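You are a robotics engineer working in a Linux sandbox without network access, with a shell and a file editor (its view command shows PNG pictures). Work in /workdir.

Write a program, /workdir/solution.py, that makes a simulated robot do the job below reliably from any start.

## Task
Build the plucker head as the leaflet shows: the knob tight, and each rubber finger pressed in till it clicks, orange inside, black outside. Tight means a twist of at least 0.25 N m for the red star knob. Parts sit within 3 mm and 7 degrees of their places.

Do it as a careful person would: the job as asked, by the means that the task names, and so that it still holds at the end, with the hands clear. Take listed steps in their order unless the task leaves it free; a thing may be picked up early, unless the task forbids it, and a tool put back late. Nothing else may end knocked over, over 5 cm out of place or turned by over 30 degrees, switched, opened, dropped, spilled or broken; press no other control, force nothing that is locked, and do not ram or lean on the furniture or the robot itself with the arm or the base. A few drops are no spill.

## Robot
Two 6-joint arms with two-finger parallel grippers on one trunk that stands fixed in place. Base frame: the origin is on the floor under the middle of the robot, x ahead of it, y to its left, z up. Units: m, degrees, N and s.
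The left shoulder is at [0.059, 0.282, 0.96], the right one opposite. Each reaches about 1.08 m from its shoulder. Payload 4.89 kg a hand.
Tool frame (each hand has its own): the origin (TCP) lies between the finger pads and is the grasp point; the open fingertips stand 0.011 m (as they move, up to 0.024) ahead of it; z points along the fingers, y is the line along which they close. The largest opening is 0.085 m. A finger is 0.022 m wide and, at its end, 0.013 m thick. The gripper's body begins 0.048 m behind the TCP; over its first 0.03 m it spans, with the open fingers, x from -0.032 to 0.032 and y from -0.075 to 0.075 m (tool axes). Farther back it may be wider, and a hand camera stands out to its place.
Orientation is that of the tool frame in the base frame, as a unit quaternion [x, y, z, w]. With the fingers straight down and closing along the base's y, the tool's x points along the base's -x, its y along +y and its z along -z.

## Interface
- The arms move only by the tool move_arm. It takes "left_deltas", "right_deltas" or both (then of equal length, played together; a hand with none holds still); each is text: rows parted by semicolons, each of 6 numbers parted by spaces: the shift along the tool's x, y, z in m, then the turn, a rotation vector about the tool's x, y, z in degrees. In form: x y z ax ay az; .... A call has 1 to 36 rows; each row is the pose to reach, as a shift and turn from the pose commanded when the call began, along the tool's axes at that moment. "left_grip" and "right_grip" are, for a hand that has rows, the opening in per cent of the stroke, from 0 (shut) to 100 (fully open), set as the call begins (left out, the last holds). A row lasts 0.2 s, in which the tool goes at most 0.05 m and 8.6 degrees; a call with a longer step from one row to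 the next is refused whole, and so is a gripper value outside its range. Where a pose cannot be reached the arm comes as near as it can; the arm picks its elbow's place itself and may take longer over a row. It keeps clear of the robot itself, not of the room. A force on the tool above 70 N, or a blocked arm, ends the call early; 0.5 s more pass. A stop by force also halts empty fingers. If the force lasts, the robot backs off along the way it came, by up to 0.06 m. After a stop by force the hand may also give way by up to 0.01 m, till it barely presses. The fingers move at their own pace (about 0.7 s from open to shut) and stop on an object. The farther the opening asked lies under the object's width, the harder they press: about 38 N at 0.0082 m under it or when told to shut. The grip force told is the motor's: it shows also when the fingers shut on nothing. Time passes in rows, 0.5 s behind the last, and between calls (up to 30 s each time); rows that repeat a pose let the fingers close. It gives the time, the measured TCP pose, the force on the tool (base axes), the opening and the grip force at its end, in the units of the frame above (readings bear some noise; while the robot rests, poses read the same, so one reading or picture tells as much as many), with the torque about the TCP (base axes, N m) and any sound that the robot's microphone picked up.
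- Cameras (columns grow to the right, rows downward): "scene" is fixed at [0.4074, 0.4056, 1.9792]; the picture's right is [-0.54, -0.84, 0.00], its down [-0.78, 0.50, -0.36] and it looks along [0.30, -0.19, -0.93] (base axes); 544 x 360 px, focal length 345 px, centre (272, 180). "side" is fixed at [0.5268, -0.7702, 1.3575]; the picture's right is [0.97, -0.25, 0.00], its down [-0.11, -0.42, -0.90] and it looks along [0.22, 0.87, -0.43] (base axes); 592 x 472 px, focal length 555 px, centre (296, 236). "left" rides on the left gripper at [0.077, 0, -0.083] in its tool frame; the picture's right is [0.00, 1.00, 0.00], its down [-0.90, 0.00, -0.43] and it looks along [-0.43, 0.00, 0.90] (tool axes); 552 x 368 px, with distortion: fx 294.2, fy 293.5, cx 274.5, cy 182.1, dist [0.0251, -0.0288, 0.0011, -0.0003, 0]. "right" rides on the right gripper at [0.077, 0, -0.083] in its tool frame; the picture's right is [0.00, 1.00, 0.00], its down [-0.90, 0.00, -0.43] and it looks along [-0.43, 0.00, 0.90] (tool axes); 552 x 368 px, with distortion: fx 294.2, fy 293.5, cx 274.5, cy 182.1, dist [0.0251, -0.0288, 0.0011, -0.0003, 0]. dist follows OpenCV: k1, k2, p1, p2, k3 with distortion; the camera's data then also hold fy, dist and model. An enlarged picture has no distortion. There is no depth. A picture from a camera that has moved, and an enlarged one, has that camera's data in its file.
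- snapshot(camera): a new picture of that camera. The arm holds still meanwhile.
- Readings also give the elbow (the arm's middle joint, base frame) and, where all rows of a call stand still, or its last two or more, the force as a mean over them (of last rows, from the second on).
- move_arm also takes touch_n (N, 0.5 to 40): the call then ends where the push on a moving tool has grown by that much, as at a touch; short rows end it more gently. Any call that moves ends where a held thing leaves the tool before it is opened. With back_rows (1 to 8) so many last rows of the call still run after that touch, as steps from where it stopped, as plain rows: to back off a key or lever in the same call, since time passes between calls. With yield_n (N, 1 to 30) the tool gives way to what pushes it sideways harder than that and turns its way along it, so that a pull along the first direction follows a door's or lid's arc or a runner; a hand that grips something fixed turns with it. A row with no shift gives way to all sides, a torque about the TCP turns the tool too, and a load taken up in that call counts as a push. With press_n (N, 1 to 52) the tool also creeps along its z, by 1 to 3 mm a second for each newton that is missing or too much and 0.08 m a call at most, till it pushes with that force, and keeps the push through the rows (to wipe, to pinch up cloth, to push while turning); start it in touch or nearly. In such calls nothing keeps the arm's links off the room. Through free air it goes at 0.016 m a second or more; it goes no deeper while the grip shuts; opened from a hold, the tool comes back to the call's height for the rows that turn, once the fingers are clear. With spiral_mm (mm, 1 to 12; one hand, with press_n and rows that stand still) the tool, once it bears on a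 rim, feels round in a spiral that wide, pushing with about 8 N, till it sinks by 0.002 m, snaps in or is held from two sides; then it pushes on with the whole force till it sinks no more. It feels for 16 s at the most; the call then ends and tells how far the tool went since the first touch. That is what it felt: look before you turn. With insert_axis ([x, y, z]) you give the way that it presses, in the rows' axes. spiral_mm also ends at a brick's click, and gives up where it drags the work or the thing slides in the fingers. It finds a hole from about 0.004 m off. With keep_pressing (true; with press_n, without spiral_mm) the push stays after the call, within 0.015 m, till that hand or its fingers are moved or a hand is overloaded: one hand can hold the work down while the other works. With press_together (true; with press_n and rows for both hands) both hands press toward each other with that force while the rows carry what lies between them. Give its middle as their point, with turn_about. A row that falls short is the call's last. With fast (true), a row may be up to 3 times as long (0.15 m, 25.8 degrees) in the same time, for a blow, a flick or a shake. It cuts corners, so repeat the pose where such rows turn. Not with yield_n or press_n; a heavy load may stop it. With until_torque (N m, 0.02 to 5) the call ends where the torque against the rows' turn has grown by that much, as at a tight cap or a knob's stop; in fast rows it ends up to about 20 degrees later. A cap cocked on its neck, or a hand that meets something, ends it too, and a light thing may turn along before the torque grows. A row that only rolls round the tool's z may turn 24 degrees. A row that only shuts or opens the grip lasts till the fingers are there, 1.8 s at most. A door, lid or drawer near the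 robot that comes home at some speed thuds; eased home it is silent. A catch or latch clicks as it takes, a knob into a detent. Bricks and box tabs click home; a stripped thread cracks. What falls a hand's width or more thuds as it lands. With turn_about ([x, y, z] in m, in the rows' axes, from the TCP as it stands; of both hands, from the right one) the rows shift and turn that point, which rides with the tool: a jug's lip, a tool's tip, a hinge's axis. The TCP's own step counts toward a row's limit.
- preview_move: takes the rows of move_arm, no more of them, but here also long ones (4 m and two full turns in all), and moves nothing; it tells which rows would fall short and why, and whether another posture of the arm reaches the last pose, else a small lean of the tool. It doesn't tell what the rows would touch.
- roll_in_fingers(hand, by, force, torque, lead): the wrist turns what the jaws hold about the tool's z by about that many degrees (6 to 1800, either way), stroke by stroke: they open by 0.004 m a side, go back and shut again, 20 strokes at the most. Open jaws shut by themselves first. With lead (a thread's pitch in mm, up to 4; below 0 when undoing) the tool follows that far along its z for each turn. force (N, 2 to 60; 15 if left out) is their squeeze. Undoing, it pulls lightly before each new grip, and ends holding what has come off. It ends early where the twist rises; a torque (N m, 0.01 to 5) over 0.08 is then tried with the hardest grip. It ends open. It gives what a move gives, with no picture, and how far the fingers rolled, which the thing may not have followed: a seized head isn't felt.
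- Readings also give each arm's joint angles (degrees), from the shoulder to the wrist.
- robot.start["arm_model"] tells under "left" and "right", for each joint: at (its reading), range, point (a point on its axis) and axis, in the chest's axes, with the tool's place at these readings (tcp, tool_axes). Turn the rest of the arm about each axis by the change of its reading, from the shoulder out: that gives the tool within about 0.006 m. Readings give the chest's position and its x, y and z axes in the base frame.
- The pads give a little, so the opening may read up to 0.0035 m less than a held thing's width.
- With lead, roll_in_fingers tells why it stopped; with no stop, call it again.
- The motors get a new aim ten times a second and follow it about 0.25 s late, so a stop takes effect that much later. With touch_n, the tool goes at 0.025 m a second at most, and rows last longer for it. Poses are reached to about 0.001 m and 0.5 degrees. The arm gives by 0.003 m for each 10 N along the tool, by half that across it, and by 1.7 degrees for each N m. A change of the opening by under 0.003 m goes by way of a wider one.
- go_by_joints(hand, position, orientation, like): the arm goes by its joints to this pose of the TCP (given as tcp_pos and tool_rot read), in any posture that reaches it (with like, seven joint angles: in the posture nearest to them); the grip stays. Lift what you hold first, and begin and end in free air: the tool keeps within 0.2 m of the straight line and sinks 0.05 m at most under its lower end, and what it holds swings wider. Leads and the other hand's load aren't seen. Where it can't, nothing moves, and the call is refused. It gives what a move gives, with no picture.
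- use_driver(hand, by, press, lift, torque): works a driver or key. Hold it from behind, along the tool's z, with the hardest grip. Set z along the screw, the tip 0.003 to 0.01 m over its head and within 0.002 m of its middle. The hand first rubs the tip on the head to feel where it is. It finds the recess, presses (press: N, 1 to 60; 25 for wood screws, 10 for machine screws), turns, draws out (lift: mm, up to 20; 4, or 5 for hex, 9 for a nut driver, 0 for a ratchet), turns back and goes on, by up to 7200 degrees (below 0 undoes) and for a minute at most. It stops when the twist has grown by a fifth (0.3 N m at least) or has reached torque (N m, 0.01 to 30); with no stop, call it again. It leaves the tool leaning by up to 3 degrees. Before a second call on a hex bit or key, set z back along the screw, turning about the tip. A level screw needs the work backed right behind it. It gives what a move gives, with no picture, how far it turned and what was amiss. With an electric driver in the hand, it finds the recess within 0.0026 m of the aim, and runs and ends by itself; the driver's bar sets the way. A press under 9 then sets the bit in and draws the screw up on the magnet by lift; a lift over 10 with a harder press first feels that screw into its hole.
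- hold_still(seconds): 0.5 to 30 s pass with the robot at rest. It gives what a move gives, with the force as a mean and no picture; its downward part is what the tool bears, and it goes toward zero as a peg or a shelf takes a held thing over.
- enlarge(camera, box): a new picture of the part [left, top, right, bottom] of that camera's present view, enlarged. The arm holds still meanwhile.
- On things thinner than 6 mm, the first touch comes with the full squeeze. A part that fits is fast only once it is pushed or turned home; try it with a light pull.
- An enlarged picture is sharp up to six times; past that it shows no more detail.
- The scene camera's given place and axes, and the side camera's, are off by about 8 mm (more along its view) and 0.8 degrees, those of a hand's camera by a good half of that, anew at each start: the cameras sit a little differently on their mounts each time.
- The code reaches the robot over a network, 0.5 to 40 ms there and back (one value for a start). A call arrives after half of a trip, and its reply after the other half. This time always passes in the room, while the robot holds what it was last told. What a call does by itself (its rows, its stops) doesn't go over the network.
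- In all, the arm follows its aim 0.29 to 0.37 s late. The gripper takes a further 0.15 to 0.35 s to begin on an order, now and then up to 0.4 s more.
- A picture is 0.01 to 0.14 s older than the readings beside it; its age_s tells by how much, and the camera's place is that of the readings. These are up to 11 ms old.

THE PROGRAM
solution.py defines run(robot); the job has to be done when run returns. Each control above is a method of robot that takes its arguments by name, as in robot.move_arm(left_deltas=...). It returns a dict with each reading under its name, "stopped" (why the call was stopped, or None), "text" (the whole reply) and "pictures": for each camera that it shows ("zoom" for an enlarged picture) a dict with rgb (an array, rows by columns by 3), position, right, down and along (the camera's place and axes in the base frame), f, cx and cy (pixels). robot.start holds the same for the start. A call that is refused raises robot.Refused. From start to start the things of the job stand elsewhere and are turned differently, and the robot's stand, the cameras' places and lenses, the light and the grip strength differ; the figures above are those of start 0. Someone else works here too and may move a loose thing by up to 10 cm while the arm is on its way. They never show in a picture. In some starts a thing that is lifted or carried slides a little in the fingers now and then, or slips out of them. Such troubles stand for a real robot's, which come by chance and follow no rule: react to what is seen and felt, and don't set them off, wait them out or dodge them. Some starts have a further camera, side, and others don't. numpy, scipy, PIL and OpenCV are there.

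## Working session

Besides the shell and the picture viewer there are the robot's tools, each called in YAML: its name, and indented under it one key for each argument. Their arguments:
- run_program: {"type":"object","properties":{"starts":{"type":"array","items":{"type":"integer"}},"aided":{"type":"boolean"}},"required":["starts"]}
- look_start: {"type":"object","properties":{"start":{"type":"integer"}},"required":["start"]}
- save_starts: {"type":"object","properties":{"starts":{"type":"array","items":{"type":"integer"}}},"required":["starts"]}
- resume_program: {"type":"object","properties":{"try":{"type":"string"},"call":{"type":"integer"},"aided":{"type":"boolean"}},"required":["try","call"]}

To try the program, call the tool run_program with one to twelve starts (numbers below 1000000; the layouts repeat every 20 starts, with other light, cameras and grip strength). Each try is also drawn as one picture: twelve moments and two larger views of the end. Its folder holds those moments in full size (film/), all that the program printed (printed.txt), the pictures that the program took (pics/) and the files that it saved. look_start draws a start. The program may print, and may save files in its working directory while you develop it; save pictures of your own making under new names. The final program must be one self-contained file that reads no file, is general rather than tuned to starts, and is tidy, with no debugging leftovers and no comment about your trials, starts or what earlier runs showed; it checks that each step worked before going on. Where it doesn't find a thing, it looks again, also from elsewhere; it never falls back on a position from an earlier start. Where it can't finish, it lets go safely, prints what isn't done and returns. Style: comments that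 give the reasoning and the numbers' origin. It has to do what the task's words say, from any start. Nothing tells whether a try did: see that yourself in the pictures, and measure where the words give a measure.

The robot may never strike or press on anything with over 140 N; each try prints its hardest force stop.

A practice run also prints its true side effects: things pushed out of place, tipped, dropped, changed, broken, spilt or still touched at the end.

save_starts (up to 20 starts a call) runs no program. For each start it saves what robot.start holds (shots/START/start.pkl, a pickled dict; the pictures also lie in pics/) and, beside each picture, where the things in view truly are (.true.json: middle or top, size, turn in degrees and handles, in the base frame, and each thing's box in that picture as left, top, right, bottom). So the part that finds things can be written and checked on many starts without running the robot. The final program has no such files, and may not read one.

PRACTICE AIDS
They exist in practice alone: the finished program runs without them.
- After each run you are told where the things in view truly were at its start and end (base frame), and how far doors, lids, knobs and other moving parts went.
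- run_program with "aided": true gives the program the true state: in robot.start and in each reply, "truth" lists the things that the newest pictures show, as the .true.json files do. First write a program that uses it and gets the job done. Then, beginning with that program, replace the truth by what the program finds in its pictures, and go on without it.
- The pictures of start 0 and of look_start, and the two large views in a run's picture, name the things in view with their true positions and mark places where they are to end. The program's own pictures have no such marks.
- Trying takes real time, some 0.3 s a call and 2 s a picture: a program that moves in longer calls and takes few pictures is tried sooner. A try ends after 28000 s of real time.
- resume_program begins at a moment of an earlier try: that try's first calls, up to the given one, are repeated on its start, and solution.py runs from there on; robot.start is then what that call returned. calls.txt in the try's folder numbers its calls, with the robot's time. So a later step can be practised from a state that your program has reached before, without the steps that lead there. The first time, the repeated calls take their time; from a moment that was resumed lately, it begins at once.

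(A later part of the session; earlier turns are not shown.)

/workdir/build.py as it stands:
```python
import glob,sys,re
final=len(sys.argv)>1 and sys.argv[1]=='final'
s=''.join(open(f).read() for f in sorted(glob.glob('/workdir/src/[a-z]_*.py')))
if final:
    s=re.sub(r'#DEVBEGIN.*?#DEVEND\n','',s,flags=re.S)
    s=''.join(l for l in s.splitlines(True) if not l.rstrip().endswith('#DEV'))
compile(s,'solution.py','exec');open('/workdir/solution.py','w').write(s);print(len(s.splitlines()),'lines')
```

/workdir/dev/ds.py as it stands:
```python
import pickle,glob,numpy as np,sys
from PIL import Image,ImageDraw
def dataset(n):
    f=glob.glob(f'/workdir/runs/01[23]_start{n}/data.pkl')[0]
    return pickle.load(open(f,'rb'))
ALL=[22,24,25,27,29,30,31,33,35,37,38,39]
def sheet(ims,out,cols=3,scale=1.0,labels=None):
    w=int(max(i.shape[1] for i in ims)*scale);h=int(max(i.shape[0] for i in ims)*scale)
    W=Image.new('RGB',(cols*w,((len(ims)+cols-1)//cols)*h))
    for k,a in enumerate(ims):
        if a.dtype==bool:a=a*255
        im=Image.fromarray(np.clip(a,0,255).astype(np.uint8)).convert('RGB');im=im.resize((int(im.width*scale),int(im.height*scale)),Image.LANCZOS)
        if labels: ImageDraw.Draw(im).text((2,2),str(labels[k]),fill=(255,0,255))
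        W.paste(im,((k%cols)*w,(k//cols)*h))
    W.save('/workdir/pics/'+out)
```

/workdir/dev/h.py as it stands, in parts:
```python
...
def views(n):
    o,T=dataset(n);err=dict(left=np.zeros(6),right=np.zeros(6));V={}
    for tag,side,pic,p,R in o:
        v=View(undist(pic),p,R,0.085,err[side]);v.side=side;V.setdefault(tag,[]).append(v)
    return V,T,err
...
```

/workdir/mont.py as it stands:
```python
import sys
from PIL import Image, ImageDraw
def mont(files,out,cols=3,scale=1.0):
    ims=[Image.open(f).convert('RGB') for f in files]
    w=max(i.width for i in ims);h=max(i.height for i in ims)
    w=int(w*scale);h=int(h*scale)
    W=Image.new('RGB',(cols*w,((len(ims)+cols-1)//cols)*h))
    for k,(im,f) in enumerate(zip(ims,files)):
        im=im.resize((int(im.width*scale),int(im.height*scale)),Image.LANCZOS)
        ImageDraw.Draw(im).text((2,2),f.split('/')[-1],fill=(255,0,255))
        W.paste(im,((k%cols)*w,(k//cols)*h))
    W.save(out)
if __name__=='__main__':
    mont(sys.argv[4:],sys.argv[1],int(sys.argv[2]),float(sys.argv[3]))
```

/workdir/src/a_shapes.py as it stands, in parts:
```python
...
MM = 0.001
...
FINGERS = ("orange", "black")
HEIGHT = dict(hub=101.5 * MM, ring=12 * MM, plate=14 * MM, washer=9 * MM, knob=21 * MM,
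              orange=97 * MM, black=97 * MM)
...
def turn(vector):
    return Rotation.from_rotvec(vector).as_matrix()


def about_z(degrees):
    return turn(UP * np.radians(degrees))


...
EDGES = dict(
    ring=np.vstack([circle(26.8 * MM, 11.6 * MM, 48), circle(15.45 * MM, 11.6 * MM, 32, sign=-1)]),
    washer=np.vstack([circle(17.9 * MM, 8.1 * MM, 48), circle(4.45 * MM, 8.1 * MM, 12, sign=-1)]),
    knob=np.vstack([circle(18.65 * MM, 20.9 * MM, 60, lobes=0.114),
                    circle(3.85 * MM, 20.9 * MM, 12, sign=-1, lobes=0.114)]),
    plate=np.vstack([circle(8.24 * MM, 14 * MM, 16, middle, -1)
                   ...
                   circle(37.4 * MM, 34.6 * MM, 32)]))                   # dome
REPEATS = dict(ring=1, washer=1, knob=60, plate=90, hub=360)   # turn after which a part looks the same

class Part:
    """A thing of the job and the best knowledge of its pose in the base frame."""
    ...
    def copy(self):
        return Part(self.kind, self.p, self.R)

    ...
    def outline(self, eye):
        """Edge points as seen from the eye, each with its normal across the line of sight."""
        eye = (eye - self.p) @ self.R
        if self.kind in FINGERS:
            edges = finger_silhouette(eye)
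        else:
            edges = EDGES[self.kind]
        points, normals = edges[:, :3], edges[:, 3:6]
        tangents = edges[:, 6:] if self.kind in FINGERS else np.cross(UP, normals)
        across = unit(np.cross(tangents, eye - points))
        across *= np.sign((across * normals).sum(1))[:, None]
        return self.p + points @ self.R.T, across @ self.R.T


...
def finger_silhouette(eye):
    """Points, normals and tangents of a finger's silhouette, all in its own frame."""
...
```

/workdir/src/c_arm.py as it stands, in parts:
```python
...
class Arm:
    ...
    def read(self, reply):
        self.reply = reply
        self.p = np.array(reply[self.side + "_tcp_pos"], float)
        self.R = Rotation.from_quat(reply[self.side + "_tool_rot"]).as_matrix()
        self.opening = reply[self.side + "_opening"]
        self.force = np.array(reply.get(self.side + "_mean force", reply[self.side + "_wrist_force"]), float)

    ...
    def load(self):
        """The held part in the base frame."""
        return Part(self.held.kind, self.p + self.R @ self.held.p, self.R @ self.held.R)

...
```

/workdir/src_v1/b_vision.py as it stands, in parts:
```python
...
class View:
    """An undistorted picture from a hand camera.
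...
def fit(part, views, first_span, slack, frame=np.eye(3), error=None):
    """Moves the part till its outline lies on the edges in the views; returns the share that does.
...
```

run_program:
  starts: [41,43,46,48]

```text
start 41: the program ran to its end; ended at 426 s after 293 calls; force stops 0; side effects: none; picture: runs/015_start41/film.png
truly, at the start (base frame, m): plucker hub middle [0.73, 0.073, 0.891], turned -93.0 degrees; blue seal ring middle [0.687, 0.46, 0.85], turned -90.0 degrees; white finger plate middle [0.832, 0.375, 0.859], turned -70.0 degrees; brass washer middle [0.628, 0.368, 0.844], turned -127.0 degrees; red star knob middle [0.653, 0.226, 0.853], turned -38.0 degrees; black rubber finger middle [0.858, -0.017, 0.888], turned 137.0 degrees; black rubber finger middle [0.637, -0.243, 0.888], turned -113.0 degrees; black rubber finger middle [0.642, -0.347, 0.888], turned -161.0 degrees; black rubber finger middle [0.785, -0.369, 0.888], turned -24.0 degrees; black rubber finger middle [0.762, -0.31, 0.894], turned -90.0 degrees; black rubber finger middle [0.632, -0.079, 0.888], turned 79.0 degrees; black rubber finger middle [0.824, -0.19, 0.894], turned -90.0 degrees; black rubber finger middle [0.709, -0.076, 0.888], turned 6.0 degrees; orange rubber finger middle [0.835, -0.386, 0.888], turned -86.0 degrees; orange rubber finger middle [0.772, -0.075, 0.888], turned -137.0 degrees; orange rubber finger middle [0.762, -0.25, 0.894], turned -90.0 degrees
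truly, at the end (base frame, m): plucker hub middle [0.73, 0.073, 0.891], turned -93.0 degrees; blue seal ring middle [0.73, 0.074, 0.882], turned -135.0 degrees; white finger plate middle [0.73, 0.074, 0.904], turned -93.0 degrees; brass washer middle [0.73, 0.073, 0.923], turned -120.0 degrees; red star knob middle [0.653, 0.226, 0.853], turned -38.0 degrees; black rubber finger middle [0.858, -0.017, 0.888], turned 137.0 degrees; black rubber finger middle [0.637, -0.243, 0.888], turned -113.0 degrees; black rubber finger middle [0.642, -0.347, 0.888], turned -161.0 degrees; black rubber finger middle [0.785, -0.369, 0.888], turned -24.0 degrees; black rubber finger middle [0.762, -0.31, 0.894], turned -90.0 degrees; black rubber finger middle [0.632, -0.079, 0.888], turned 79.0 degrees; black rubber finger middle [0.824, -0.19, 0.894], turned -90.0 degrees; black rubber finger middle [0.709, -0.076, 0.888], turned 6.0 degrees; orange rubber finger middle [0.835, -0.386, 0.888], turned -86.0 degrees; orange rubber finger middle [0.772, -0.075, 0.888], turned -137.0 degrees; orange rubber finger middle [0.762, -0.25, 0.894], turned -90.0 degrees
the washer is not on its seat
the washer is not on its seat
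the washer is not on its seat
the washer is not on its seat
the washer is not on its seat
not done: gave up

start 43: the program ran to its end; ended at 444 s after 310 calls; force stops 0; side effects: none; picture: runs/015_start43/film.png
truly, at the start (base frame, m): plucker hub middle [0.74, -0.028, 0.891], turned -89.0 degrees; blue seal ring middle [0.819, 0.473, 0.846], turned -164.0 degrees; white finger plate middle [0.832, 0.275, 0.859], turned -70.0 degrees; brass washer middle [0.688, 0.094, 0.844], turned 25.0 degrees; red star knob middle [0.671, 0.231, 0.854], turned 174.0 degrees; black rubber finger middle [0.649, -0.145, 0.888], turned -61.0 degrees; black rubber finger middle [0.7, -0.35, 0.894], turned -90.0 degrees; black rubber finger middle [0.636, -0.499, 0.888], turned 92.0 degrees; black rubber finger middle [0.839, -0.519, 0.888], turned 9.0 degrees; black rubber finger middle [0.623, -0.318, 0.888], turned -107.0 degrees; black rubber finger middle [0.628, -0.234, 0.888], turned -102.0 degrees; black rubber finger middle [0.809, -0.166, 0.888], turned 174.0 degrees; black rubber finger middle [0.824, -0.35, 0.894], turned -90.0 degrees; orange rubber finger middle [0.859, -0.139, 0.888], turned 73.0 degrees; orange rubber finger middle [0.76, -0.145, 0.888], turned -55.0 degrees; orange rubber finger middle [0.685, -0.53, 0.888], turned -29.0 degrees
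truly, at the end (base frame, m): plucker hub middle [0.74, -0.028, 0.891], turned -89.0 degrees; blue seal ring middle [0.741, -0.028, 0.882], turned 171.0 degrees; white finger plate middle [0.741, -0.027, 0.904], turned -89.0 degrees; brass washer middle [0.74, -0.028, 0.923], turned 54.0 degrees; red star knob middle [0.671, 0.231, 0.854], turned 174.0 degrees; black rubber finger middle [0.649, -0.145, 0.888], turned -61.0 degrees; black rubber finger middle [0.7, -0.35, 0.894], turned -90.0 degrees; black rubber finger middle [0.636, -0.499, 0.888], turned 92.0 degrees; black rubber finger middle [0.839, -0.519, 0.888], turned 9.0 degrees; black rubber finger middle [0.623, -0.318, 0.888], turned -107.0 degrees; black rubber finger middle [0.628, -0.234, 0.888], turned -102.0 degrees; black rubber finger middle [0.809, -0.166, 0.888], turned 174.0 degrees; black rubber finger middle [0.824, -0.35, 0.894], turned -90.0 degrees; orange rubber finger middle [0.859, -0.139, 0.888], turned 73.0 degrees; orange rubber finger middle [0.76, -0.145, 0.888], turned -55.0 degrees; orange rubber finger middle [0.685, -0.53, 0.888], turned -29.0 degrees
the washer is not on its seat
the washer is not on its seat
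the washer is not on its seat
the washer is not on its seat
the washer is not on its seat
not done: gave up

start 46: the program ran to its end; ended at 453 s after 287 calls; force stops 0; side effects: none; picture: runs/015_start46/film.png
truly, at the start (base frame, m): plucker hub middle [0.731, 0.08, 0.891], turned 91.0 degrees; blue seal ring middle [0.687, 0.41, 0.85], turned -90.0 degrees; white finger plate middle [0.832, 0.325, 0.859], turned -70.0 degrees; brass washer middle [0.671, 0.51, 0.844], turned 57.0 degrees; red star knob middle [0.687, 0.243, 0.854], turned -90.0 degrees; black rubber finger middle [0.771, -0.038, 0.888], turned -142.0 degrees; black rubber finger middle [0.691, -0.098, 0.888], turned -115.0 degrees; black rubber finger middle [0.631, -0.148, 0.888], turned -93.0 degrees; black rubber finger middle [0.85, 0.024, 0.888], turned -122.0 degrees; black rubber finger middle [0.752, -0.431, 0.888], turned -8.0 degrees; black rubber finger middle [0.804, -0.169, 0.894], turned -78.0 degrees; black rubber finger middle [0.759, -0.09, 0.888], turned -28.0 degrees; black rubber finger middle [0.709, -0.439, 0.888], turned -94.0 degrees; orange rubber finger middle [0.668, -0.04, 0.888], turned 14.0 degrees; orange rubber finger middle [0.839, -0.413, 0.888], turned -81.0 degrees; orange rubber finger middle [0.848, -0.058, 0.888], turned 22.0 degrees
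truly, at the end (base frame, m): plucker hub middle [0.731, 0.08, 0.891], turned 91.0 degrees; blue seal ring middle [0.732, 0.08, 0.882], turned -134.0 degrees; white finger plate middle [0.732, 0.08, 0.904], turned -89.0 degrees; brass washer middle [0.731, 0.08, 0.923], turned -15.0 degrees; red star knob middle [0.687, 0.243, 0.854], turned -90.0 degrees; black rubber finger middle [0.771, -0.038, 0.888], turned -142.0 degrees; black rubber finger middle [0.691, -0.098, 0.888], turned -115.0 degrees; black rubber finger middle [0.631, -0.148, 0.888], turned -93.0 degrees; black rubber finger middle [0.85, 0.024, 0.888], turned -122.0 degrees; black rubber finger middle [0.752, -0.431, 0.888], turned -8.0 degrees; black rubber finger middle [0.804, -0.169, 0.894], turned -78.0 degrees; black rubber finger middle [0.759, -0.09, 0.888], turned -28.0 degrees; black rubber finger middle [0.709, -0.439, 0.888], turned -94.0 degrees; orange rubber finger middle [0.668, -0.04, 0.888], turned 14.0 degrees; orange rubber finger middle [0.839, -0.413, 0.888], turned -81.0 degrees; orange rubber finger middle [0.848, -0.058, 0.888], turned 22.0 degrees
the washer is not on its seat
the washer is not on its seat
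the jaws did not close on the washer part alone
the washer does not go onto the hub
the washer is not on its seat
not done: gave up

start 48: the program ran to its end; ended at 432 s after 280 calls; force stops 0; side effects: none; picture: runs/015_start48/film.png
truly, at the start (base frame, m): plucker hub middle [0.795, 0.002, 0.891], turned 0.0 degrees; blue seal ring middle [0.687, 0.41, 0.85], turned -90.0 degrees; white finger plate middle [0.832, 0.325, 0.859], turned -70.0 degrees; brass washer middle [0.626, 0.292, 0.844], turned 61.0 degrees; red star knob middle [0.661, 0.129, 0.85], turned 170.0 degrees; black rubber finger middle [0.744, -0.115, 0.888], turned -173.0 degrees; black rubber finger middle [0.68, -0.116, 0.888], turned -132.0 degrees; black rubber finger middle [0.639, -0.254, 0.888], turned -57.0 degrees; black rubber finger middle [0.762, -0.24, 0.894], turned -90.0 degrees; black rubber finger middle [0.847, -0.425, 0.888], turned 146.0 degrees; black rubber finger middle [0.824, -0.18, 0.894], turned -90.0 degrees; black rubber finger middle [0.701, -0.18, 0.894], turned 41.0 degrees; black rubber finger middle [0.791, -0.418, 0.888], turned 114.0 degrees; orange rubber finger middle [0.641, 0.027, 0.888], turned -101.0 degrees; orange rubber finger middle [0.856, -0.112, 0.888], turned 0.0 degrees; orange rubber finger middle [0.788, -0.478, 0.888], turned -154.0 degrees
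truly, at the end (base frame, m): plucker hub middle [0.795, 0.002, 0.891], turned 0.0 degrees; blue seal ring middle [0.796, 0.002, 0.882], turned -128.0 degrees; white finger plate middle [0.795, 0.002, 0.904], turned -90.0 degrees; brass washer middle [0.795, 0.002, 0.923], turned 23.0 degrees; red star knob middle [0.661, 0.129, 0.85], turned 170.0 degrees; black rubber finger middle [0.744, -0.115, 0.888], turned -173.0 degrees; black rubber finger middle [0.68, -0.116, 0.888], turned -132.0 degrees; black rubber finger middle [0.639, -0.254, 0.888], turned -57.0 degrees; black rubber finger middle [0.762, -0.24, 0.894], turned -90.0 degrees; black rubber finger middle [0.847, -0.425, 0.888], turned 146.0 degrees; black rubber finger middle [0.824, -0.18, 0.894], turned -90.0 degrees; black rubber finger middle [0.701, -0.18, 0.894], turned 41.0 degrees; black rubber finger middle [0.791, -0.418, 0.888], turned 114.0 degrees; orange rubber finger middle [0.641, 0.027, 0.888], turned -101.0 degrees; orange rubber finger middle [0.856, -0.112, 0.888], turned 0.0 degrees; orange rubber finger middle [0.788, -0.478, 0.888], turned -154.0 degrees
the washer is not on its seat
the washer is not on its seat
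the washer is not on its seat
the washer is not on its seat
the washer is not on its seat
not done: gave up
```

```bash
cd /workdir && cat > lg.sh <<'EOF'
#!/bin/bash
# lg.sh run [from to] : notes only
grep -v "   \. \|guess\|rough" runs/$1/log.txt | awk -v a=${2:-0} -v b=${3:-99999} '{if ($1+0>0) t=$1+0; if (t>=a && t<=b) print}' | cut -c1-170
EOF
cat > lf.sh <<'EOF'
#!/bin/bash
# lf.sh run from to : everything
grep -v "guess" runs/$1/log.txt | awk -v a=${2:-0} -v b=${3:-99999} '{if ($1+0>0) t=$1+0; if (t>=a && t<=b) print}' | sed "s/'insert_axis[^]]*\]//; s/'left_grip'/g/; s/'right_grip'/g/; s/\(\.[0-9][0-9]\)[0-9]\{5,\}/\1/g" | cut -c1-${4:-200}
EOF
chmod +x lg.sh lf.sh; ./lg.sh 015_start41 0 215; ./lg.sh 015_start46 120 | grep -v "black\|orange\|fingers\|tray"; ls runs/015_start41/*.jpg | sed -n 20,50p | xargs -n1 basename | tr '\n' ' '
```

```text
  23.6 calibrate left 0.99 plate [831.8 374.6 843.4] tilt 0.0 yaw 20.2 [-2.88  0.58 -6.17] [0.31 0.11 0.45]
  33.1 inspect hub [729.9  72.6 839.4] tilt 0.1 yaw -92.9 0.78
  38.3 inspect ring [686.6 459.4 844.1] tilt 0.3 yaw 0.0 0.97
  42.5 inspect washer [627.9 367.7 840.3] tilt 0.5 yaw 0.1 0.93
  46.8 inspect knob [652.5 228.3 842.5] tilt 14.1 yaw 20.8 0.94
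  46.8 tray [792.5 375.    0. ] [290. 270.] 90.00
  46.8 fingers 
      black [859.9 -17.3 838.1] tilt 0.5 yaw -0.0 0.95 True 
      black [709.7 -76.4 839. ] tilt 0.2 yaw -0.0 0.92 True 
      black [633.  -79.4 838.6] tilt 0.6 yaw -0.0 0.92 True 
      orange [772.6 -75.4 839.7] tilt 0.3 yaw 0.0 0.90 True 
      black [ 825.8 -190.9  845.6] tilt 1.1 yaw 0.0 0.84 True 
      orange [ 764.4 -258.2  852.6] tilt 37.2 yaw 103.9 0.50 False 
      black [618.6  69.  860.3] tilt 41.6 yaw -109.8 0.46 False
  59.9 last look left ring [686.7 459.1 843.6] tilt 0.5 yaw 0.0 0.94 [ 0.19 -0.29 -0.47] cost 7.30
  68.0 delivery left ring [729.8  72.6 874.9] tilt 0.1 yaw -92.9 cost 0.00 spin 22
  73.1 in hand ring [0.85] [-0.17 -0.88  0.09] [-0.07  0.26 -0.  ]
  89.2 fed ring [729.1  73.1 875.4] tilt 1.2 yaw -44.6 [-0.77  0.49  0.44]
  95.2 inspect ring [729.3  73.4 875.6] tilt 0.1 yaw -44.6 0.84
  99.2 last look left plate [831.7 374.5 843.3] tilt 0.0 yaw 20.2 0.95 [-0.11 -0.05 -0.14] cost 0.00
 106.7 delivery left plate [729.8  72.6 887.9] tilt 0.1 yaw -92.9 cost 0.00 spin 1
 111.6 in hand plate [0.92] [-0.21 -0.45  0.03] [-0.18 -0.04  0.01]
 122.2 fed plate [730.   73.2 887.6] tilt 0.3 yaw -2.6 [ 0.18  0.56 -0.38]
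 128.7 inspect plate [729.9  73.  888.3] tilt 0.1 yaw -2.7 0.98
 132.6 last look left washer [627.9 367.5 839.9] tilt 0.9 yaw 0.1 0.92 [ 0.01 -0.11 -0.45] cost 1.00
 140.6 delivery left washer [729.8  72.7 917.9] tilt 0.1 yaw -92.9 cost 0.00 spin 22
 144.5 in hand washer [0.79] [-0.1  -0.75  0.1 ] [ 0.05 -0.07  0.  ]
 150.0 fed washer [729.8  72.2 918.3] tilt 0.1 yaw -15.5 [ 0.03 -0.45  0.36]
 155.8 inspect washer [731.9  71.8 915.3] tilt 15.3 yaw -15.4 0.75
 155.8 MISHAP the washer is not on its seat
 178.0 inspect washer [731.6  71.8 915.7] tilt 15.4 yaw 3.6 0.78
 182.6 inspect knob [652.5 228.3 842.3] tilt 14.2 yaw 20.7 0.95
 182.6 tray [792.5 375.    0. ] [290. 270.] 90.00
 182.6 fingers 
      black [710.3 -76.8 837.8] tilt 0.2 yaw -0.0 0.91 True 
      orange [773.1 -75.5 839.8] tilt 0.7 yaw 0.0 0.90 True 
      black [632.6 -79.1 838.5] tilt 0.4 yaw 0.0 0.90 True 
      orange [ 763.2 -250.5  846.5] tilt 1.1 yaw 0.0 0.83 True 
      black [859.5 -17.3 838.5] tilt 0.2 yaw 0.0 0.77 True 
      black [ 639.6 -225.1  844.1] tilt 0.8 yaw -0.0 0.55 False 
      black [909.5 -31.4 915.2] tilt 138.2 yaw -38.6 0.51 False
 194.2 last look left washer [731.1  72.2 916. ] tilt 14.8 yaw 3.5 0.75 [-0.47  0.39  0.31] cost 0.80
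 201.3 delivery left washer [729.8  72.7 917.9] tilt 0.1 yaw -92.9 cost 0.00 spin 22
 203.7 in hand washer [0.66 0.67] [ 3.48 -0.57 -3.08] [ 0.25  3.35 -0.18]
 214.1 fed washer [726.4  73.6 918.4] tilt 1.0 yaw 7.9 [-3.45  0.91  0.48]
 127.8 delivery left plate [732.4  80.3 888.3] tilt 0.1 yaw 91.0 cost 0.00 spin 3
 132.7 in hand plate [0.9] [0.03 0.17 0.29] [-0.05 -0.09  0.05]
 146.6 fed plate [732.8  80.1 887.4] tilt 0.5 yaw 3.0 [ 0.49 -0.14 -0.92]
 154.0 inspect plate [732.6  79.9 888.3] tilt 0.1 yaw -0.2 0.97
 158.7 last look left washer [671.8 509.8 840.1] tilt 0.7 yaw 0.0 0.91 [ 0.05  0.04 -0.1 ] cost 0.10
 167.1 delivery left washer [732.3  80.3 918.3] tilt 0.1 yaw 91.0 cost 0.00 spin 22
 171.8 in hand washer [0.79] [0.23 0.11 0.32] [0.18 0.33 0.  ]
 188.5 fed washer [731.   81.6 916.1] tilt 0.7 yaw -44.2 [-1.3   1.28 -2.17]
 195.0 inspect washer [734.2  80.6 916.1] tilt 15.2 yaw -44.2 0.77
 195.0 MISHAP the washer is not on its seat
 218.7 inspect washer [734.9  80.6 915.4] tilt 16.1 yaw 5.0 0.74
 223.8 inspect knob [687.5 242.8 844. ] tilt 0.4 yaw 30.1 0.91
 233.4 last look left washer [734.   80.9 915.7] tilt 15.2 yaw 5.1 0.72 [-0.85  0.27  0.28] cost 1.30
 242.2 delivery left washer [732.3  80.3 918.3] tilt 0.1 yaw 91.0 cost 0.00 spin 22
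 244.8 in hand washer [0.68 0.67] [ 0.93 -0.09 -0.63] [-0.69  1.23  0.04]
 252.5 fed washer [731.1  80.4 914.6] tilt 0.4 yaw -7.4 [-1.24  0.16 -3.69]
 258.9 inspect washer [734.3  80.2 915.4] tilt 15.6 yaw -7.0 0.74
 258.9 MISHAP the washer is not on its seat
 282.8 inspect washer [734.1  80.1 916.1] tilt 15.8 yaw 1.7 0.75
 287.9 inspect knob [687.3 242.9 844.3] tilt 0.5 yaw 30.0 0.91
 297.4 last look left washer [733.6  80.2 916.3] tilt 14.7 yaw 1.7 0.74 [-0.46  0.    0.24] cost 0.90
 303.5 MISHAP the jaws did not close on the washer part alone
 327.4 inspect washer [734.1  80.  915.9] tilt 15.9 yaw 3.3 0.75
 332.6 inspect knob [687.5 242.9 843.9] tilt 0.5 yaw 30.0 0.91
 341.9 last look left washer [733.7  80.1 916.2] tilt 15.0 yaw 3.0 0.74 [-0.4   0.07  0.32] cost 1.40
 348.9 delivery left washer [732.3  80.3 918.3] tilt 0.1 yaw 91.0 cost 0.10 spin 20
 351.4 in hand washer [0.67 0.68] [ 2.98 -0.05 -3.23] [ 1.41  1.88 -0.8 ]
 363.4 fed washer [729.8  81.4 935.9] tilt 0.2 yaw 0.7 [-2.5   1.09 17.61]
 364.5 in hand washer [0.58 0.6 ] [ 3.4  -0.24 -3.86] [-0.23 12.85  1.01]
 381.8 fed washer [725.7  83.2 922.4] tilt 1.1 yaw -0.2 [-6.64  2.94  4.05]
 382.9 in hand washer [0.57 0.57] [ 0.08  0.26 -0.62] [-0.23 -2.69  0.17]
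 382.9 MISHAP the washer does not go onto the hub
 410.5 inspect washer [733.8  79.9 916. ] tilt 15.8 yaw 2.0 0.74
 415.6 inspect knob [687.3 242.8 844.4] tilt 0.6 yaw 30.0 0.91
 423.5 last look left washer [733.3  80.1 916.2] tilt 14.9 yaw 1.7 0.74 [-0.47  0.25  0.23] cost 1.30
 431.2 delivery left washer [732.3  80.3 918.3] tilt 0.1 yaw 91.0 cost 0.00 spin 20
 433.6 in hand washer [0.7  0.68] [ 1.56  0.03 -0.07] [ 0.86  0.16 -0.03]
 441.6 fed washer [730.4  81.1 916.5] tilt 1.2 yaw 0.0 [-1.93  0.79 -1.78]
 449.2 inspect washer [733.3  80.1 916.2] tilt 15.5 yaw 0.6 0.74
 449.2 MISHAP the washer is not on its seat
v019_0059.jpg v020_0073.jpg v021_0095.jpg v022_0095.jpg v023_0099.jpg v024_0111.jpg v025_0128.jpg v026_0128.jpg v027_0132.jpg v028_0144.jpg v029_0155.jpg v030_0155.jpg v031_0182.jpg v032_0182.jpg v033_0182.jpg v034_0182.jpg v035_0182.jpg v036_0182.jpg v037_0178.jpg v038_0178.jpg v039_0182.jpg v040_0182.jpg v041_0194.jpg v042_0203.jpg v043_0219.jpg v044_0219.jpg v045_0252.jpg v046_0252.jpg v047_0252.jpg v048_0252.jpg v049_0252.jpg 
```

```bash
cd /workdir && r=runs/015_start41; python3 mont.py pics/a.png 2 1.0 $r/v029_0155.jpg $r/v030_0155.jpg $r/v028_0144.jpg $r/v021_0095.jpg; ./lf.sh 015_start41 66 92; ./lf.sh 015_start46 170 190 260
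```

```text
  66.5    . l n=1 {g: 0.0} p=[686.9 458.8 866.4] F=[0.2 0.2 0.1] T=[-0.02, 0.02, 0.02] o=54.1  
  68.0    . l n=4  p=[687.9 459.  883.5] F=[-0.1  0.2 -0.2] T=[-0.03, 0.01, -0.02] o=54.1  
  68.0 delivery left ring [729.8  72.6 874.9] tilt 0.1 yaw -92.9 cost 0.00 spin 22
  69.4    . l n=4  p=[686.5 459.2 987.7] F=[-0.5 -0.2  0.1] T=[-0.01, -0.03, -0.01] o=54.1  
  73.1    . l n=11  p=[732.8  72.5 987.2] F=[ 0.7  0.2 -0.5] T=[0.0, -0.02, -0.04] o=54.1  
  73.1 in hand ring [0.85] [-0.17 -0.88  0.09] [-0.07  0.26 -0.  ]
  75.0    . l n=2  p=[729.   72.9 981.1] F=[ 0.3  0.1 -0.1] T=[-0.01, 0.01, -0.02] o=54.1  
  76.0    . l n=2  p=[729.6  73.8 981. ] F=[ 0.6 -0.3  0.2] T=[0.01, -0.01, -0.01] o=54.1  
  77.2    . l n=3  p=[729.   73.9 912.2] F=[0.3 0.7 0. ] T=[0.01, 0.01, 0.01] o=54.1  
  78.3    . l n=2  p=[730.1  73.7 914. ] F=[-0.4 -0.5  0.3] T=[0.0, 0.01, 0.02] o=54.1  
  79.4    . l n=6 {'touch_n': 3} p=[729.8  73.5 909.7] F=[-0.8  0.8  0.2] T=[0.0, -0.02, -0.01] o=54.1 stopped in row 3 (left hand): the force on the tool changed by as much as was asked; the commande
  89.2    . l n=3 {'press_n': 10, 'spiral_mm': 3, } p=[728.4  74.3 898.2] F=[-0.4 -0.5  6.8] T=[0.02, 0.02, -0.01] o=54.1 stopped in row 3 (left hand): it sank and bears again, or is held from two sid
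  89.2 fed ring [729.1  73.1 875.4] tilt 1.2 yaw -44.6 [-0.77  0.49  0.44]
  90.5    . l n=1 {g: 77.76} p=[728.4  74.3 898.2] F=[-0.  -0.1  0.2] T=[-0.03, 0.03, -0.04] o=66.8  
  91.7    . l n=3  p=[728.5  74.1 988.1] F=[-0.4 -0.8 -0.7] T=[-0.05, 0.03, -0.01] o=66.8  
 171.8    . l n=12  p=[732.7  78.1 990.5] F=[ 0.   0.2 -1. ] T=[-0.01, 0.04, -0.01] o=36.2  
 171.8 in hand washer [0.79] [0.23 0.11 0.32] [0.18 0.33 0.  ]
 172.9    . l n=2  p=[731.9  80.7 983.4] F=[ 0.1  0.6 -0.5] T=[-0.04, -0.01, 0.0] o=36.2  
 174.0    . l n=2  p=[733.5  79.7 983.3] F=[ 0.  -0.1  0.2] T=[-0.03, 0.0, -0.02] o=36.2  
 175.2    . l n=2  p=[733.   80.2 970.2] F=[ 0.4  0.8 -1.8] T=[0.03, 0.01, 0.0] o=36.2  
 177.0    . l n=9 {'touch_n': 3} p=[732.9  80.8 956.7] F=[-0.5 -0.1 -0.6] T=[0.01, -0.02, 0.0] o=36.2 stopped in row 6 (left hand): the force on the tool changed by as much as was asked; the commanded pose now lies on the row's line, as far along as the tool g
 188.5    . l n=3 {'press_n': 10, 'spiral_mm': 3, } p=[732.   81.4 941.5] F=[-0.6 -2.   6.1] T=[-0.01, -0.02, -0.01] o=34.6 stopped in row 3 (left hand): it sank and bears again, or is held from two sides; the commanded pose is now the measured one ['the left 
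 188.5 fed washer [731.   81.6 916.1] tilt 0.7 yaw -44.2 [-1.3   1.28 -2.17]
 190.0    . l n=1 {g: 54.82} p=[732.5  82.1 941.8] F=[-0.4 -0.7  0.2] T=[-0.01, -0.02, 0.05] o=46.3  
```

View /workdir/pics/a.png

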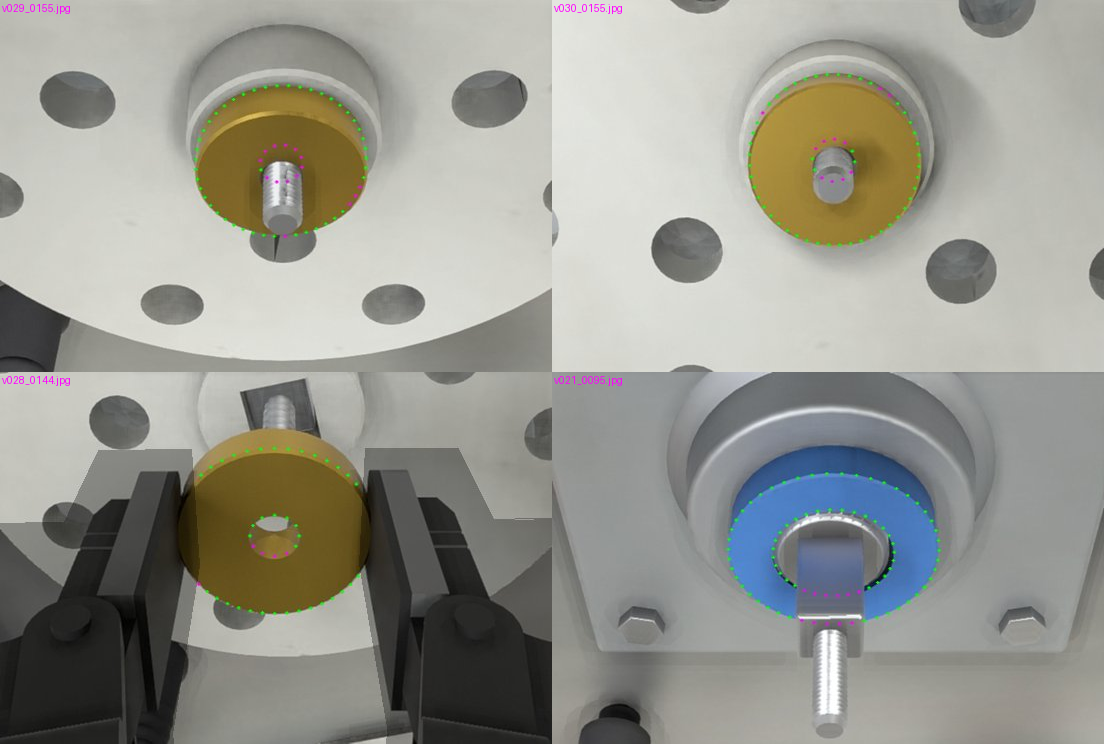

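```bash
cd /workdir && r=runs/015_start41; s=runs/015_start46; python3 mont.py pics/a.png 2 1.0 $r/v017_0046.jpg $r/v018_0046.jpg $s/v017_*.jpg $s/v018_*.jpg; ls $r/pics | head -30
```

```text
000_left.json
000_left.png
000_right.json
000_right.png
000_scene.json
000_scene.png
000_side.json
000_side.png
003_zoom.json
003_zoom.png
006_zoom.json
006_zoom.png
008_zoom.json
008_zoom.png
010_zoom.json
010_zoom.png
013_zoom.json
013_zoom.png
015_zoom.json
015_zoom.png
017_zoom.json
017_zoom.png
020_zoom.json
020_zoom.png
022_zoom.json
022_zoom.png
024_zoom.json
024_zoom.png
027_zoom.json
027_zoom.png
```

View /workdir/pics/a.png

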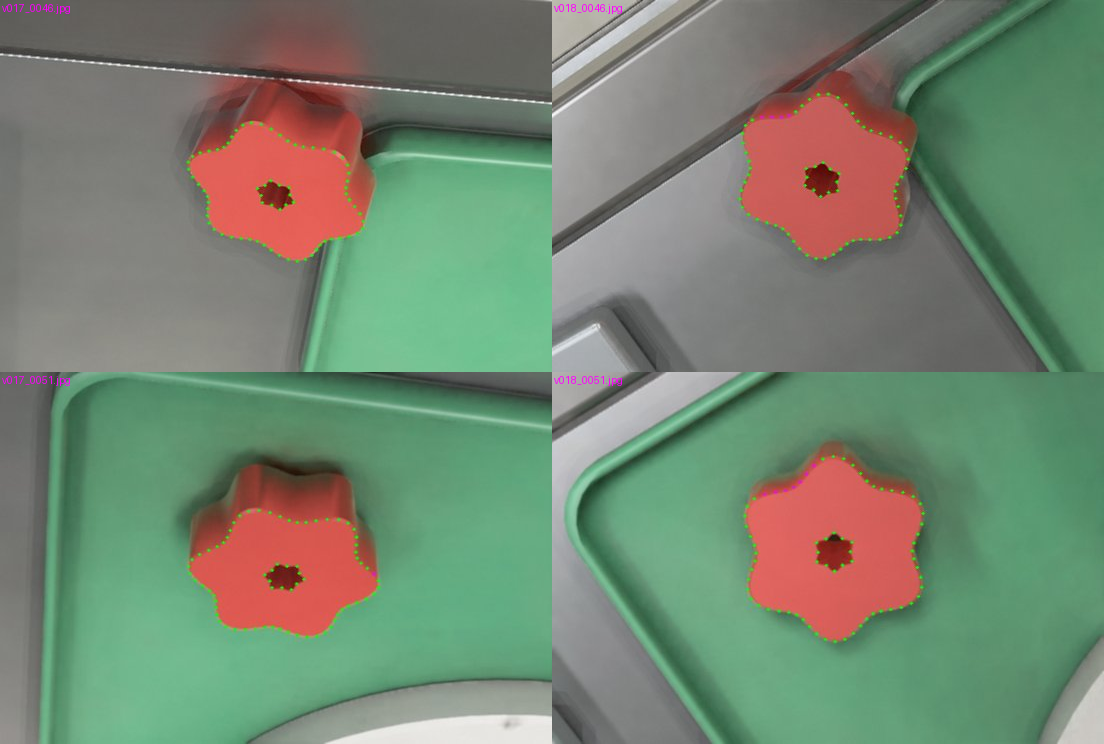

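```bash
cd /workdir && cat >> dev/h.py <<'EOF'
def runviews(run):
    """views of a run, by index; each with .side .t .held (base frame) .tcp"""
    import os
    d='/workdir/runs/'+run;L=pickle.load(open(d+'/views.pkl','rb'));F=sorted(glob.glob(d+'/pics/*_zoom.png'),key=lambda f:int(os.path.basename(f).split('_')[0]))
    assert len(F)==len(L),(len(F),len(L))
    last={}
    for side,pic,p,R,o,err,held,t in L: last[side]=err
    class Lazy(dict):
        def __missing__(s,k):
            side,pic,p,R,o,err,held,t=L[k];pic=dict(pic);pic['rgb']=np.array(Image.open(F[k]).convert('RGB'))
            v=View(pic,p,R,o,last[side].copy());v.side,v.t,v.tcp,v.opening=side,t,p,o
            v.held=held and Part(held[0],p+R@held[1],R@held[2]);s[k]=v;return v
    V=Lazy();V.L=L;return V
EOF
python3 - <<'EOF'
p='/workdir/src/a_shapes.py';s=open(p).read()
s=s.replace("""        if self.kind in FINGERS:
            edges = finger_silhouette(eye)
        else:
            edges = EDGES[self.kind]
        points, normals = edges[:, :3], edges[:, 3:6]
""","""        edges = finger_silhouette(eye) if self.kind in FINGERS else EDGES[self.kind]
        points, normals = edges[:, :3].copy(), edges[:, 3:6]
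        if self.kind in SIL:     # where a wall shows, it is its lower edge that stands out
            wall = ((eye - points) * normals).sum(1) > 0
            outer = (points * normals).sum(1) > 0
            points[wall & outer, 2] = HEIGHT[self.kind] - points[wall & outer, 2]
""").replace("REPEATS =","SIL=('ring','washer')\nREPEATS =");open(p,'w').write(s)
EOF
cat > dev/t8.py <<'EOF'
from h import *
import re
rng=np.random.default_rng(0)
for run in ['015_start41','015_start43','015_start46','015_start48']:
    V=runviews(run);log=open('/workdir/runs/'+run+'/log.txt').read()
    items=re.findall(r'([\d.]+) (inspect|last look \w+) (ring|washer|knob) \[(.*?)\] tilt ([\d.]+) yaw (\S+)',log)
    for t,what,kind,p,tilt,yw in items:
        t=float(t)
        if t>200: break
        idx=[k for k,l in enumerate(V.L) if l[-1]<=t+.05][-2 if what=='inspect' else -1:]
        if what!='inspect': continue
        vs=[V[k] for k in idx];p=np.array(p.split(),float)/1e3
        if kind=='washer' and float(tilt)>10: p=p+[-.002,.001,.003]
        s=f'{run[-2:]} {t:5.0f} {kind:6s}'
        for sil in ((),('ring','washer','knob')):
            SIL=sil;res=[]
            for k in range(8):
                g=Part(kind,p+rng.normal(0,1.5*MM,3),turn(rng.normal(0,.05,3))@about_z(float(yw)))
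                sh=fit(g,vs,6*MM,(6,6,6,8,8,15));res.append(np.r_[g.p*1e3,g.tilt,sh])
            res=np.array(res);s+=f' | {np.round(np.median(res,0),2)} sd {np.round(res.std(0)[:4],1)}'
        print(s)
EOF
cd dev && python3 t8.py
```

```text
41    38 ring   | [686.6  459.44 844.13   0.6    0.95] sd [0. 0. 0. 0.] | [686.6  459.44 844.14   0.59   0.96] sd [0. 0. 0. 0.]
41    42 washer | [628.1  367.69 840.12   0.69   0.89] sd [0.  0.  0.  0.1] | [628.1  367.69 840.12   0.73   0.88] sd [0.  0.  0.  0.1]
41    47 knob   | [653.17 227.67 841.89  11.96   0.84] sd [1.  0.9 0.8 2.1] | [653.19 227.64 841.86  11.92   0.83] sd [0.7 0.7 0.6 2.1]
41    95 ring   | [729.42  73.3  875.66   0.87   0.83] sd [0. 0. 0. 0.] | [729.42  73.3  875.67   0.87   0.83] sd [0. 0. 0. 0.]
41   156 washer | [730.25  72.3  918.01   0.34   0.87] sd [0.  0.  0.  0.1] | [730.25  72.3  918.01   0.4    0.86] sd [0.  0.  0.  0.1]
41   178 washer | [729.86  72.33 918.45   0.1    0.86] sd [0.  0.  0.  0.1] | [729.86  72.33 918.45   0.11   0.86] sd [0. 0. 0. 0.]
41   183 knob   | [652.91 227.89 841.88  12.75   0.87] sd [1.2 1.  0.9 1.8] | [652.48 228.23 842.28  14.01   0.95] sd [0.9 0.8 0.7 1.9]
43    42 ring   | [818.41 472.53 840.53   0.53   0.96] sd [0. 0. 0. 0.] | [818.42 472.52 840.53   0.52   0.96] sd [0. 0. 0. 0.]
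43    48 washer | [687.78  94.07 840.08   0.87   0.9 ] sd [0.  0.  0.  0.1] | [687.78  94.07 840.08   0.92   0.9 ] sd [0.4 0.1 1.3 5.9]
43    53 knob   | [670.51 231.29 844.18   0.33   0.92] sd [0. 0. 0. 0.] | [670.52 231.29 844.18   0.32   0.92] sd [0. 0. 0. 0.]
43    90 ring   | [739.98 -27.57 876.39   0.75   0.83] sd [0. 0. 0. 0.] | [739.97 -27.57 876.39   0.78   0.83] sd [0. 0. 0. 0.]
43   159 washer | [739.2  -28.18 918.87   0.47   0.86] sd [0.  0.  0.  0.1] | [739.21 -28.17 918.86   0.57   0.86] sd [0. 0. 0. 0.]
43   183 washer | [738.85 -27.94 920.     0.68   0.85] sd [0.  0.  0.  0.1] | [738.85 -27.94 920.     0.64   0.85] sd [0.  0.  0.  0.1]
43   188 knob   | [670.74 231.27 843.84   0.18   0.91] sd [0. 0. 0. 0.] | [670.75 231.27 843.83   0.18   0.91] sd [0. 0. 0. 0.]
46    42 ring   | [687.61 409.89 844.6    0.9    0.96] sd [0. 0. 0. 0.] | [687.61 409.89 844.6    0.89   0.96] sd [0. 0. 0. 0.]
46    47 washer | [671.93 509.87 839.93   0.51   0.89] sd [0. 0. 0. 0.] | [671.94 509.87 839.93   0.54   0.89] sd [0. 0. 0. 0.]
46    52 knob   | [687.22 242.98 844.26   0.59   0.91] sd [0. 0. 0. 0.] | [687.22 242.98 844.26   0.59   0.91] sd [0. 0. 0. 0.]
46   116 ring   | [732.26  80.13 876.62   1.17   0.83] sd [0.  0.  0.  0.1] | [732.29  80.11 876.61   1.11   0.83] sd [0. 0. 0. 0.]
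46   195 washer | [732.48  81.06 918.76   0.24   0.86] sd [0.  0.  0.  0.1] | [732.48  81.06 918.76   0.22   0.86] sd [0.  0.  0.  0.1]
48    40 ring   | [687.   410.79 844.3    0.47   0.96] sd [0. 0. 0. 0.] | [687.   410.79 844.3    0.46   0.96] sd [0. 0. 0. 0.]
48    45 washer | [626.06 292.86 840.17   1.05   0.88] sd [0.  0.  0.  0.1] | [626.05 292.85 840.18   1.03   0.88] sd [0.  0.  0.  0.1]
48    49 knob   | [660.44 130.21 840.13   0.27   0.95] sd [0. 0. 0. 0.] | [660.44 130.21 840.12   0.26   0.95] sd [0. 0. 0. 0.]
48   105 ring   | [795.59   2.37 876.04   0.7    0.84] sd [0. 0. 0. 0.] | [795.58   2.37 876.05   0.71   0.84] sd [0. 0. 0. 0.]
48   169 washer | [795.28   2.87 918.67   0.43   0.87] sd [0. 0. 0. 0.] | [795.28   2.87 918.67   0.49   0.86] sd [0.  0.  0.  0.1]
48   192 washer | [795.07   3.08 918.87   0.33   0.87] sd [0.  0.  0.  0.1] | [795.07   3.08 918.87   0.35   0.87] sd [0.  0.  0.  0.1]
48   197 knob   | [660.55 130.13 840.06   0.21   0.94] sd [0. 0. 0. 0.] | [660.55 130.13 840.06   0.21   0.94] sd [0. 0. 0. 0.]
```

```bash
cd /workdir/dev && sed -i 's/^from h import \*/import h\nfrom h import */; s/SIL=sil;/h.SIL=sil;/; s/if t>200: break/if t>200: break\n        if kind!="knob": continue/' t8.py && python3 t8.py
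```

```text
41    47 knob   | [652.47 228.25 842.47  13.93   0.94] sd [0.7 0.6 0.6 2. ] | [653.99 224.98 841.89   6.08   0.6 ] sd [0.7 1.7 0.3 4.1]
41   183 knob   | [652.47 228.23 842.28  14.01   0.95] sd [0.9 0.8 0.7 1.8] | [653.93 225.88 841.44   9.6    0.58] sd [1.1 1.3 0.6 2.7]
43    53 knob   | [670.52 231.3  844.17   0.31   0.92] sd [0. 0. 0. 0.] | [671.94 230.56 843.79   3.87   0.77] sd [0.3 0.2 0.1 1. ]
43   188 knob   | [670.75 231.27 843.84   0.19   0.91] sd [0. 0. 0. 0.] | [672.34 230.31 843.53   4.84   0.78] sd [0.1 0.2 0.3 0.9]
46    52 knob   | [687.23 242.98 844.26   0.58   0.91] sd [0. 0. 0. 0.] | [688.29 242.65 843.66   2.     0.66] sd [0.9 0.4 0.3 3.1]
48    49 knob   | [660.42 130.21 840.14   0.29   0.95] sd [0. 0. 0. 0.] | [660.45 130.3  840.08   0.71   0.63] sd [0. 0. 0. 0.]
48   197 knob   | [660.55 130.13 840.06   0.2    0.94] sd [0. 0. 0. 0.] | [660.57 130.18 840.01   0.53   0.64] sd [0.  0.  0.  0.1]
```

```bash
cd /workdir && python3 - <<'EOF'
p='/workdir/src/a_shapes.py';s=open(p).read()
s=s.replace("""        if self.kind in SIL:     # where a wall shows, it is its lower edge that stands out
            wall = ((eye - points) * normals).sum(1) > 0
            outer = (points * normals).sum(1) > 0
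            points[wall & outer, 2] = HEIGHT[self.kind] - points[wall & outer, 2]
""","""        if self.kind in ("ring", "washer"):     # where their low outer wall shows, its lower edge stands out
            wall = (((eye - points) * normals).sum(1) > 0) & ((points * normals).sum(1) > 0)
            points[wall, 2] = HEIGHT[self.kind] - points[wall, 2]
""").replace("SIL=('ring','washer')\n","");open(p,'w').write(s)
EOF
python3 build.py
```

```text
1317 lines
```

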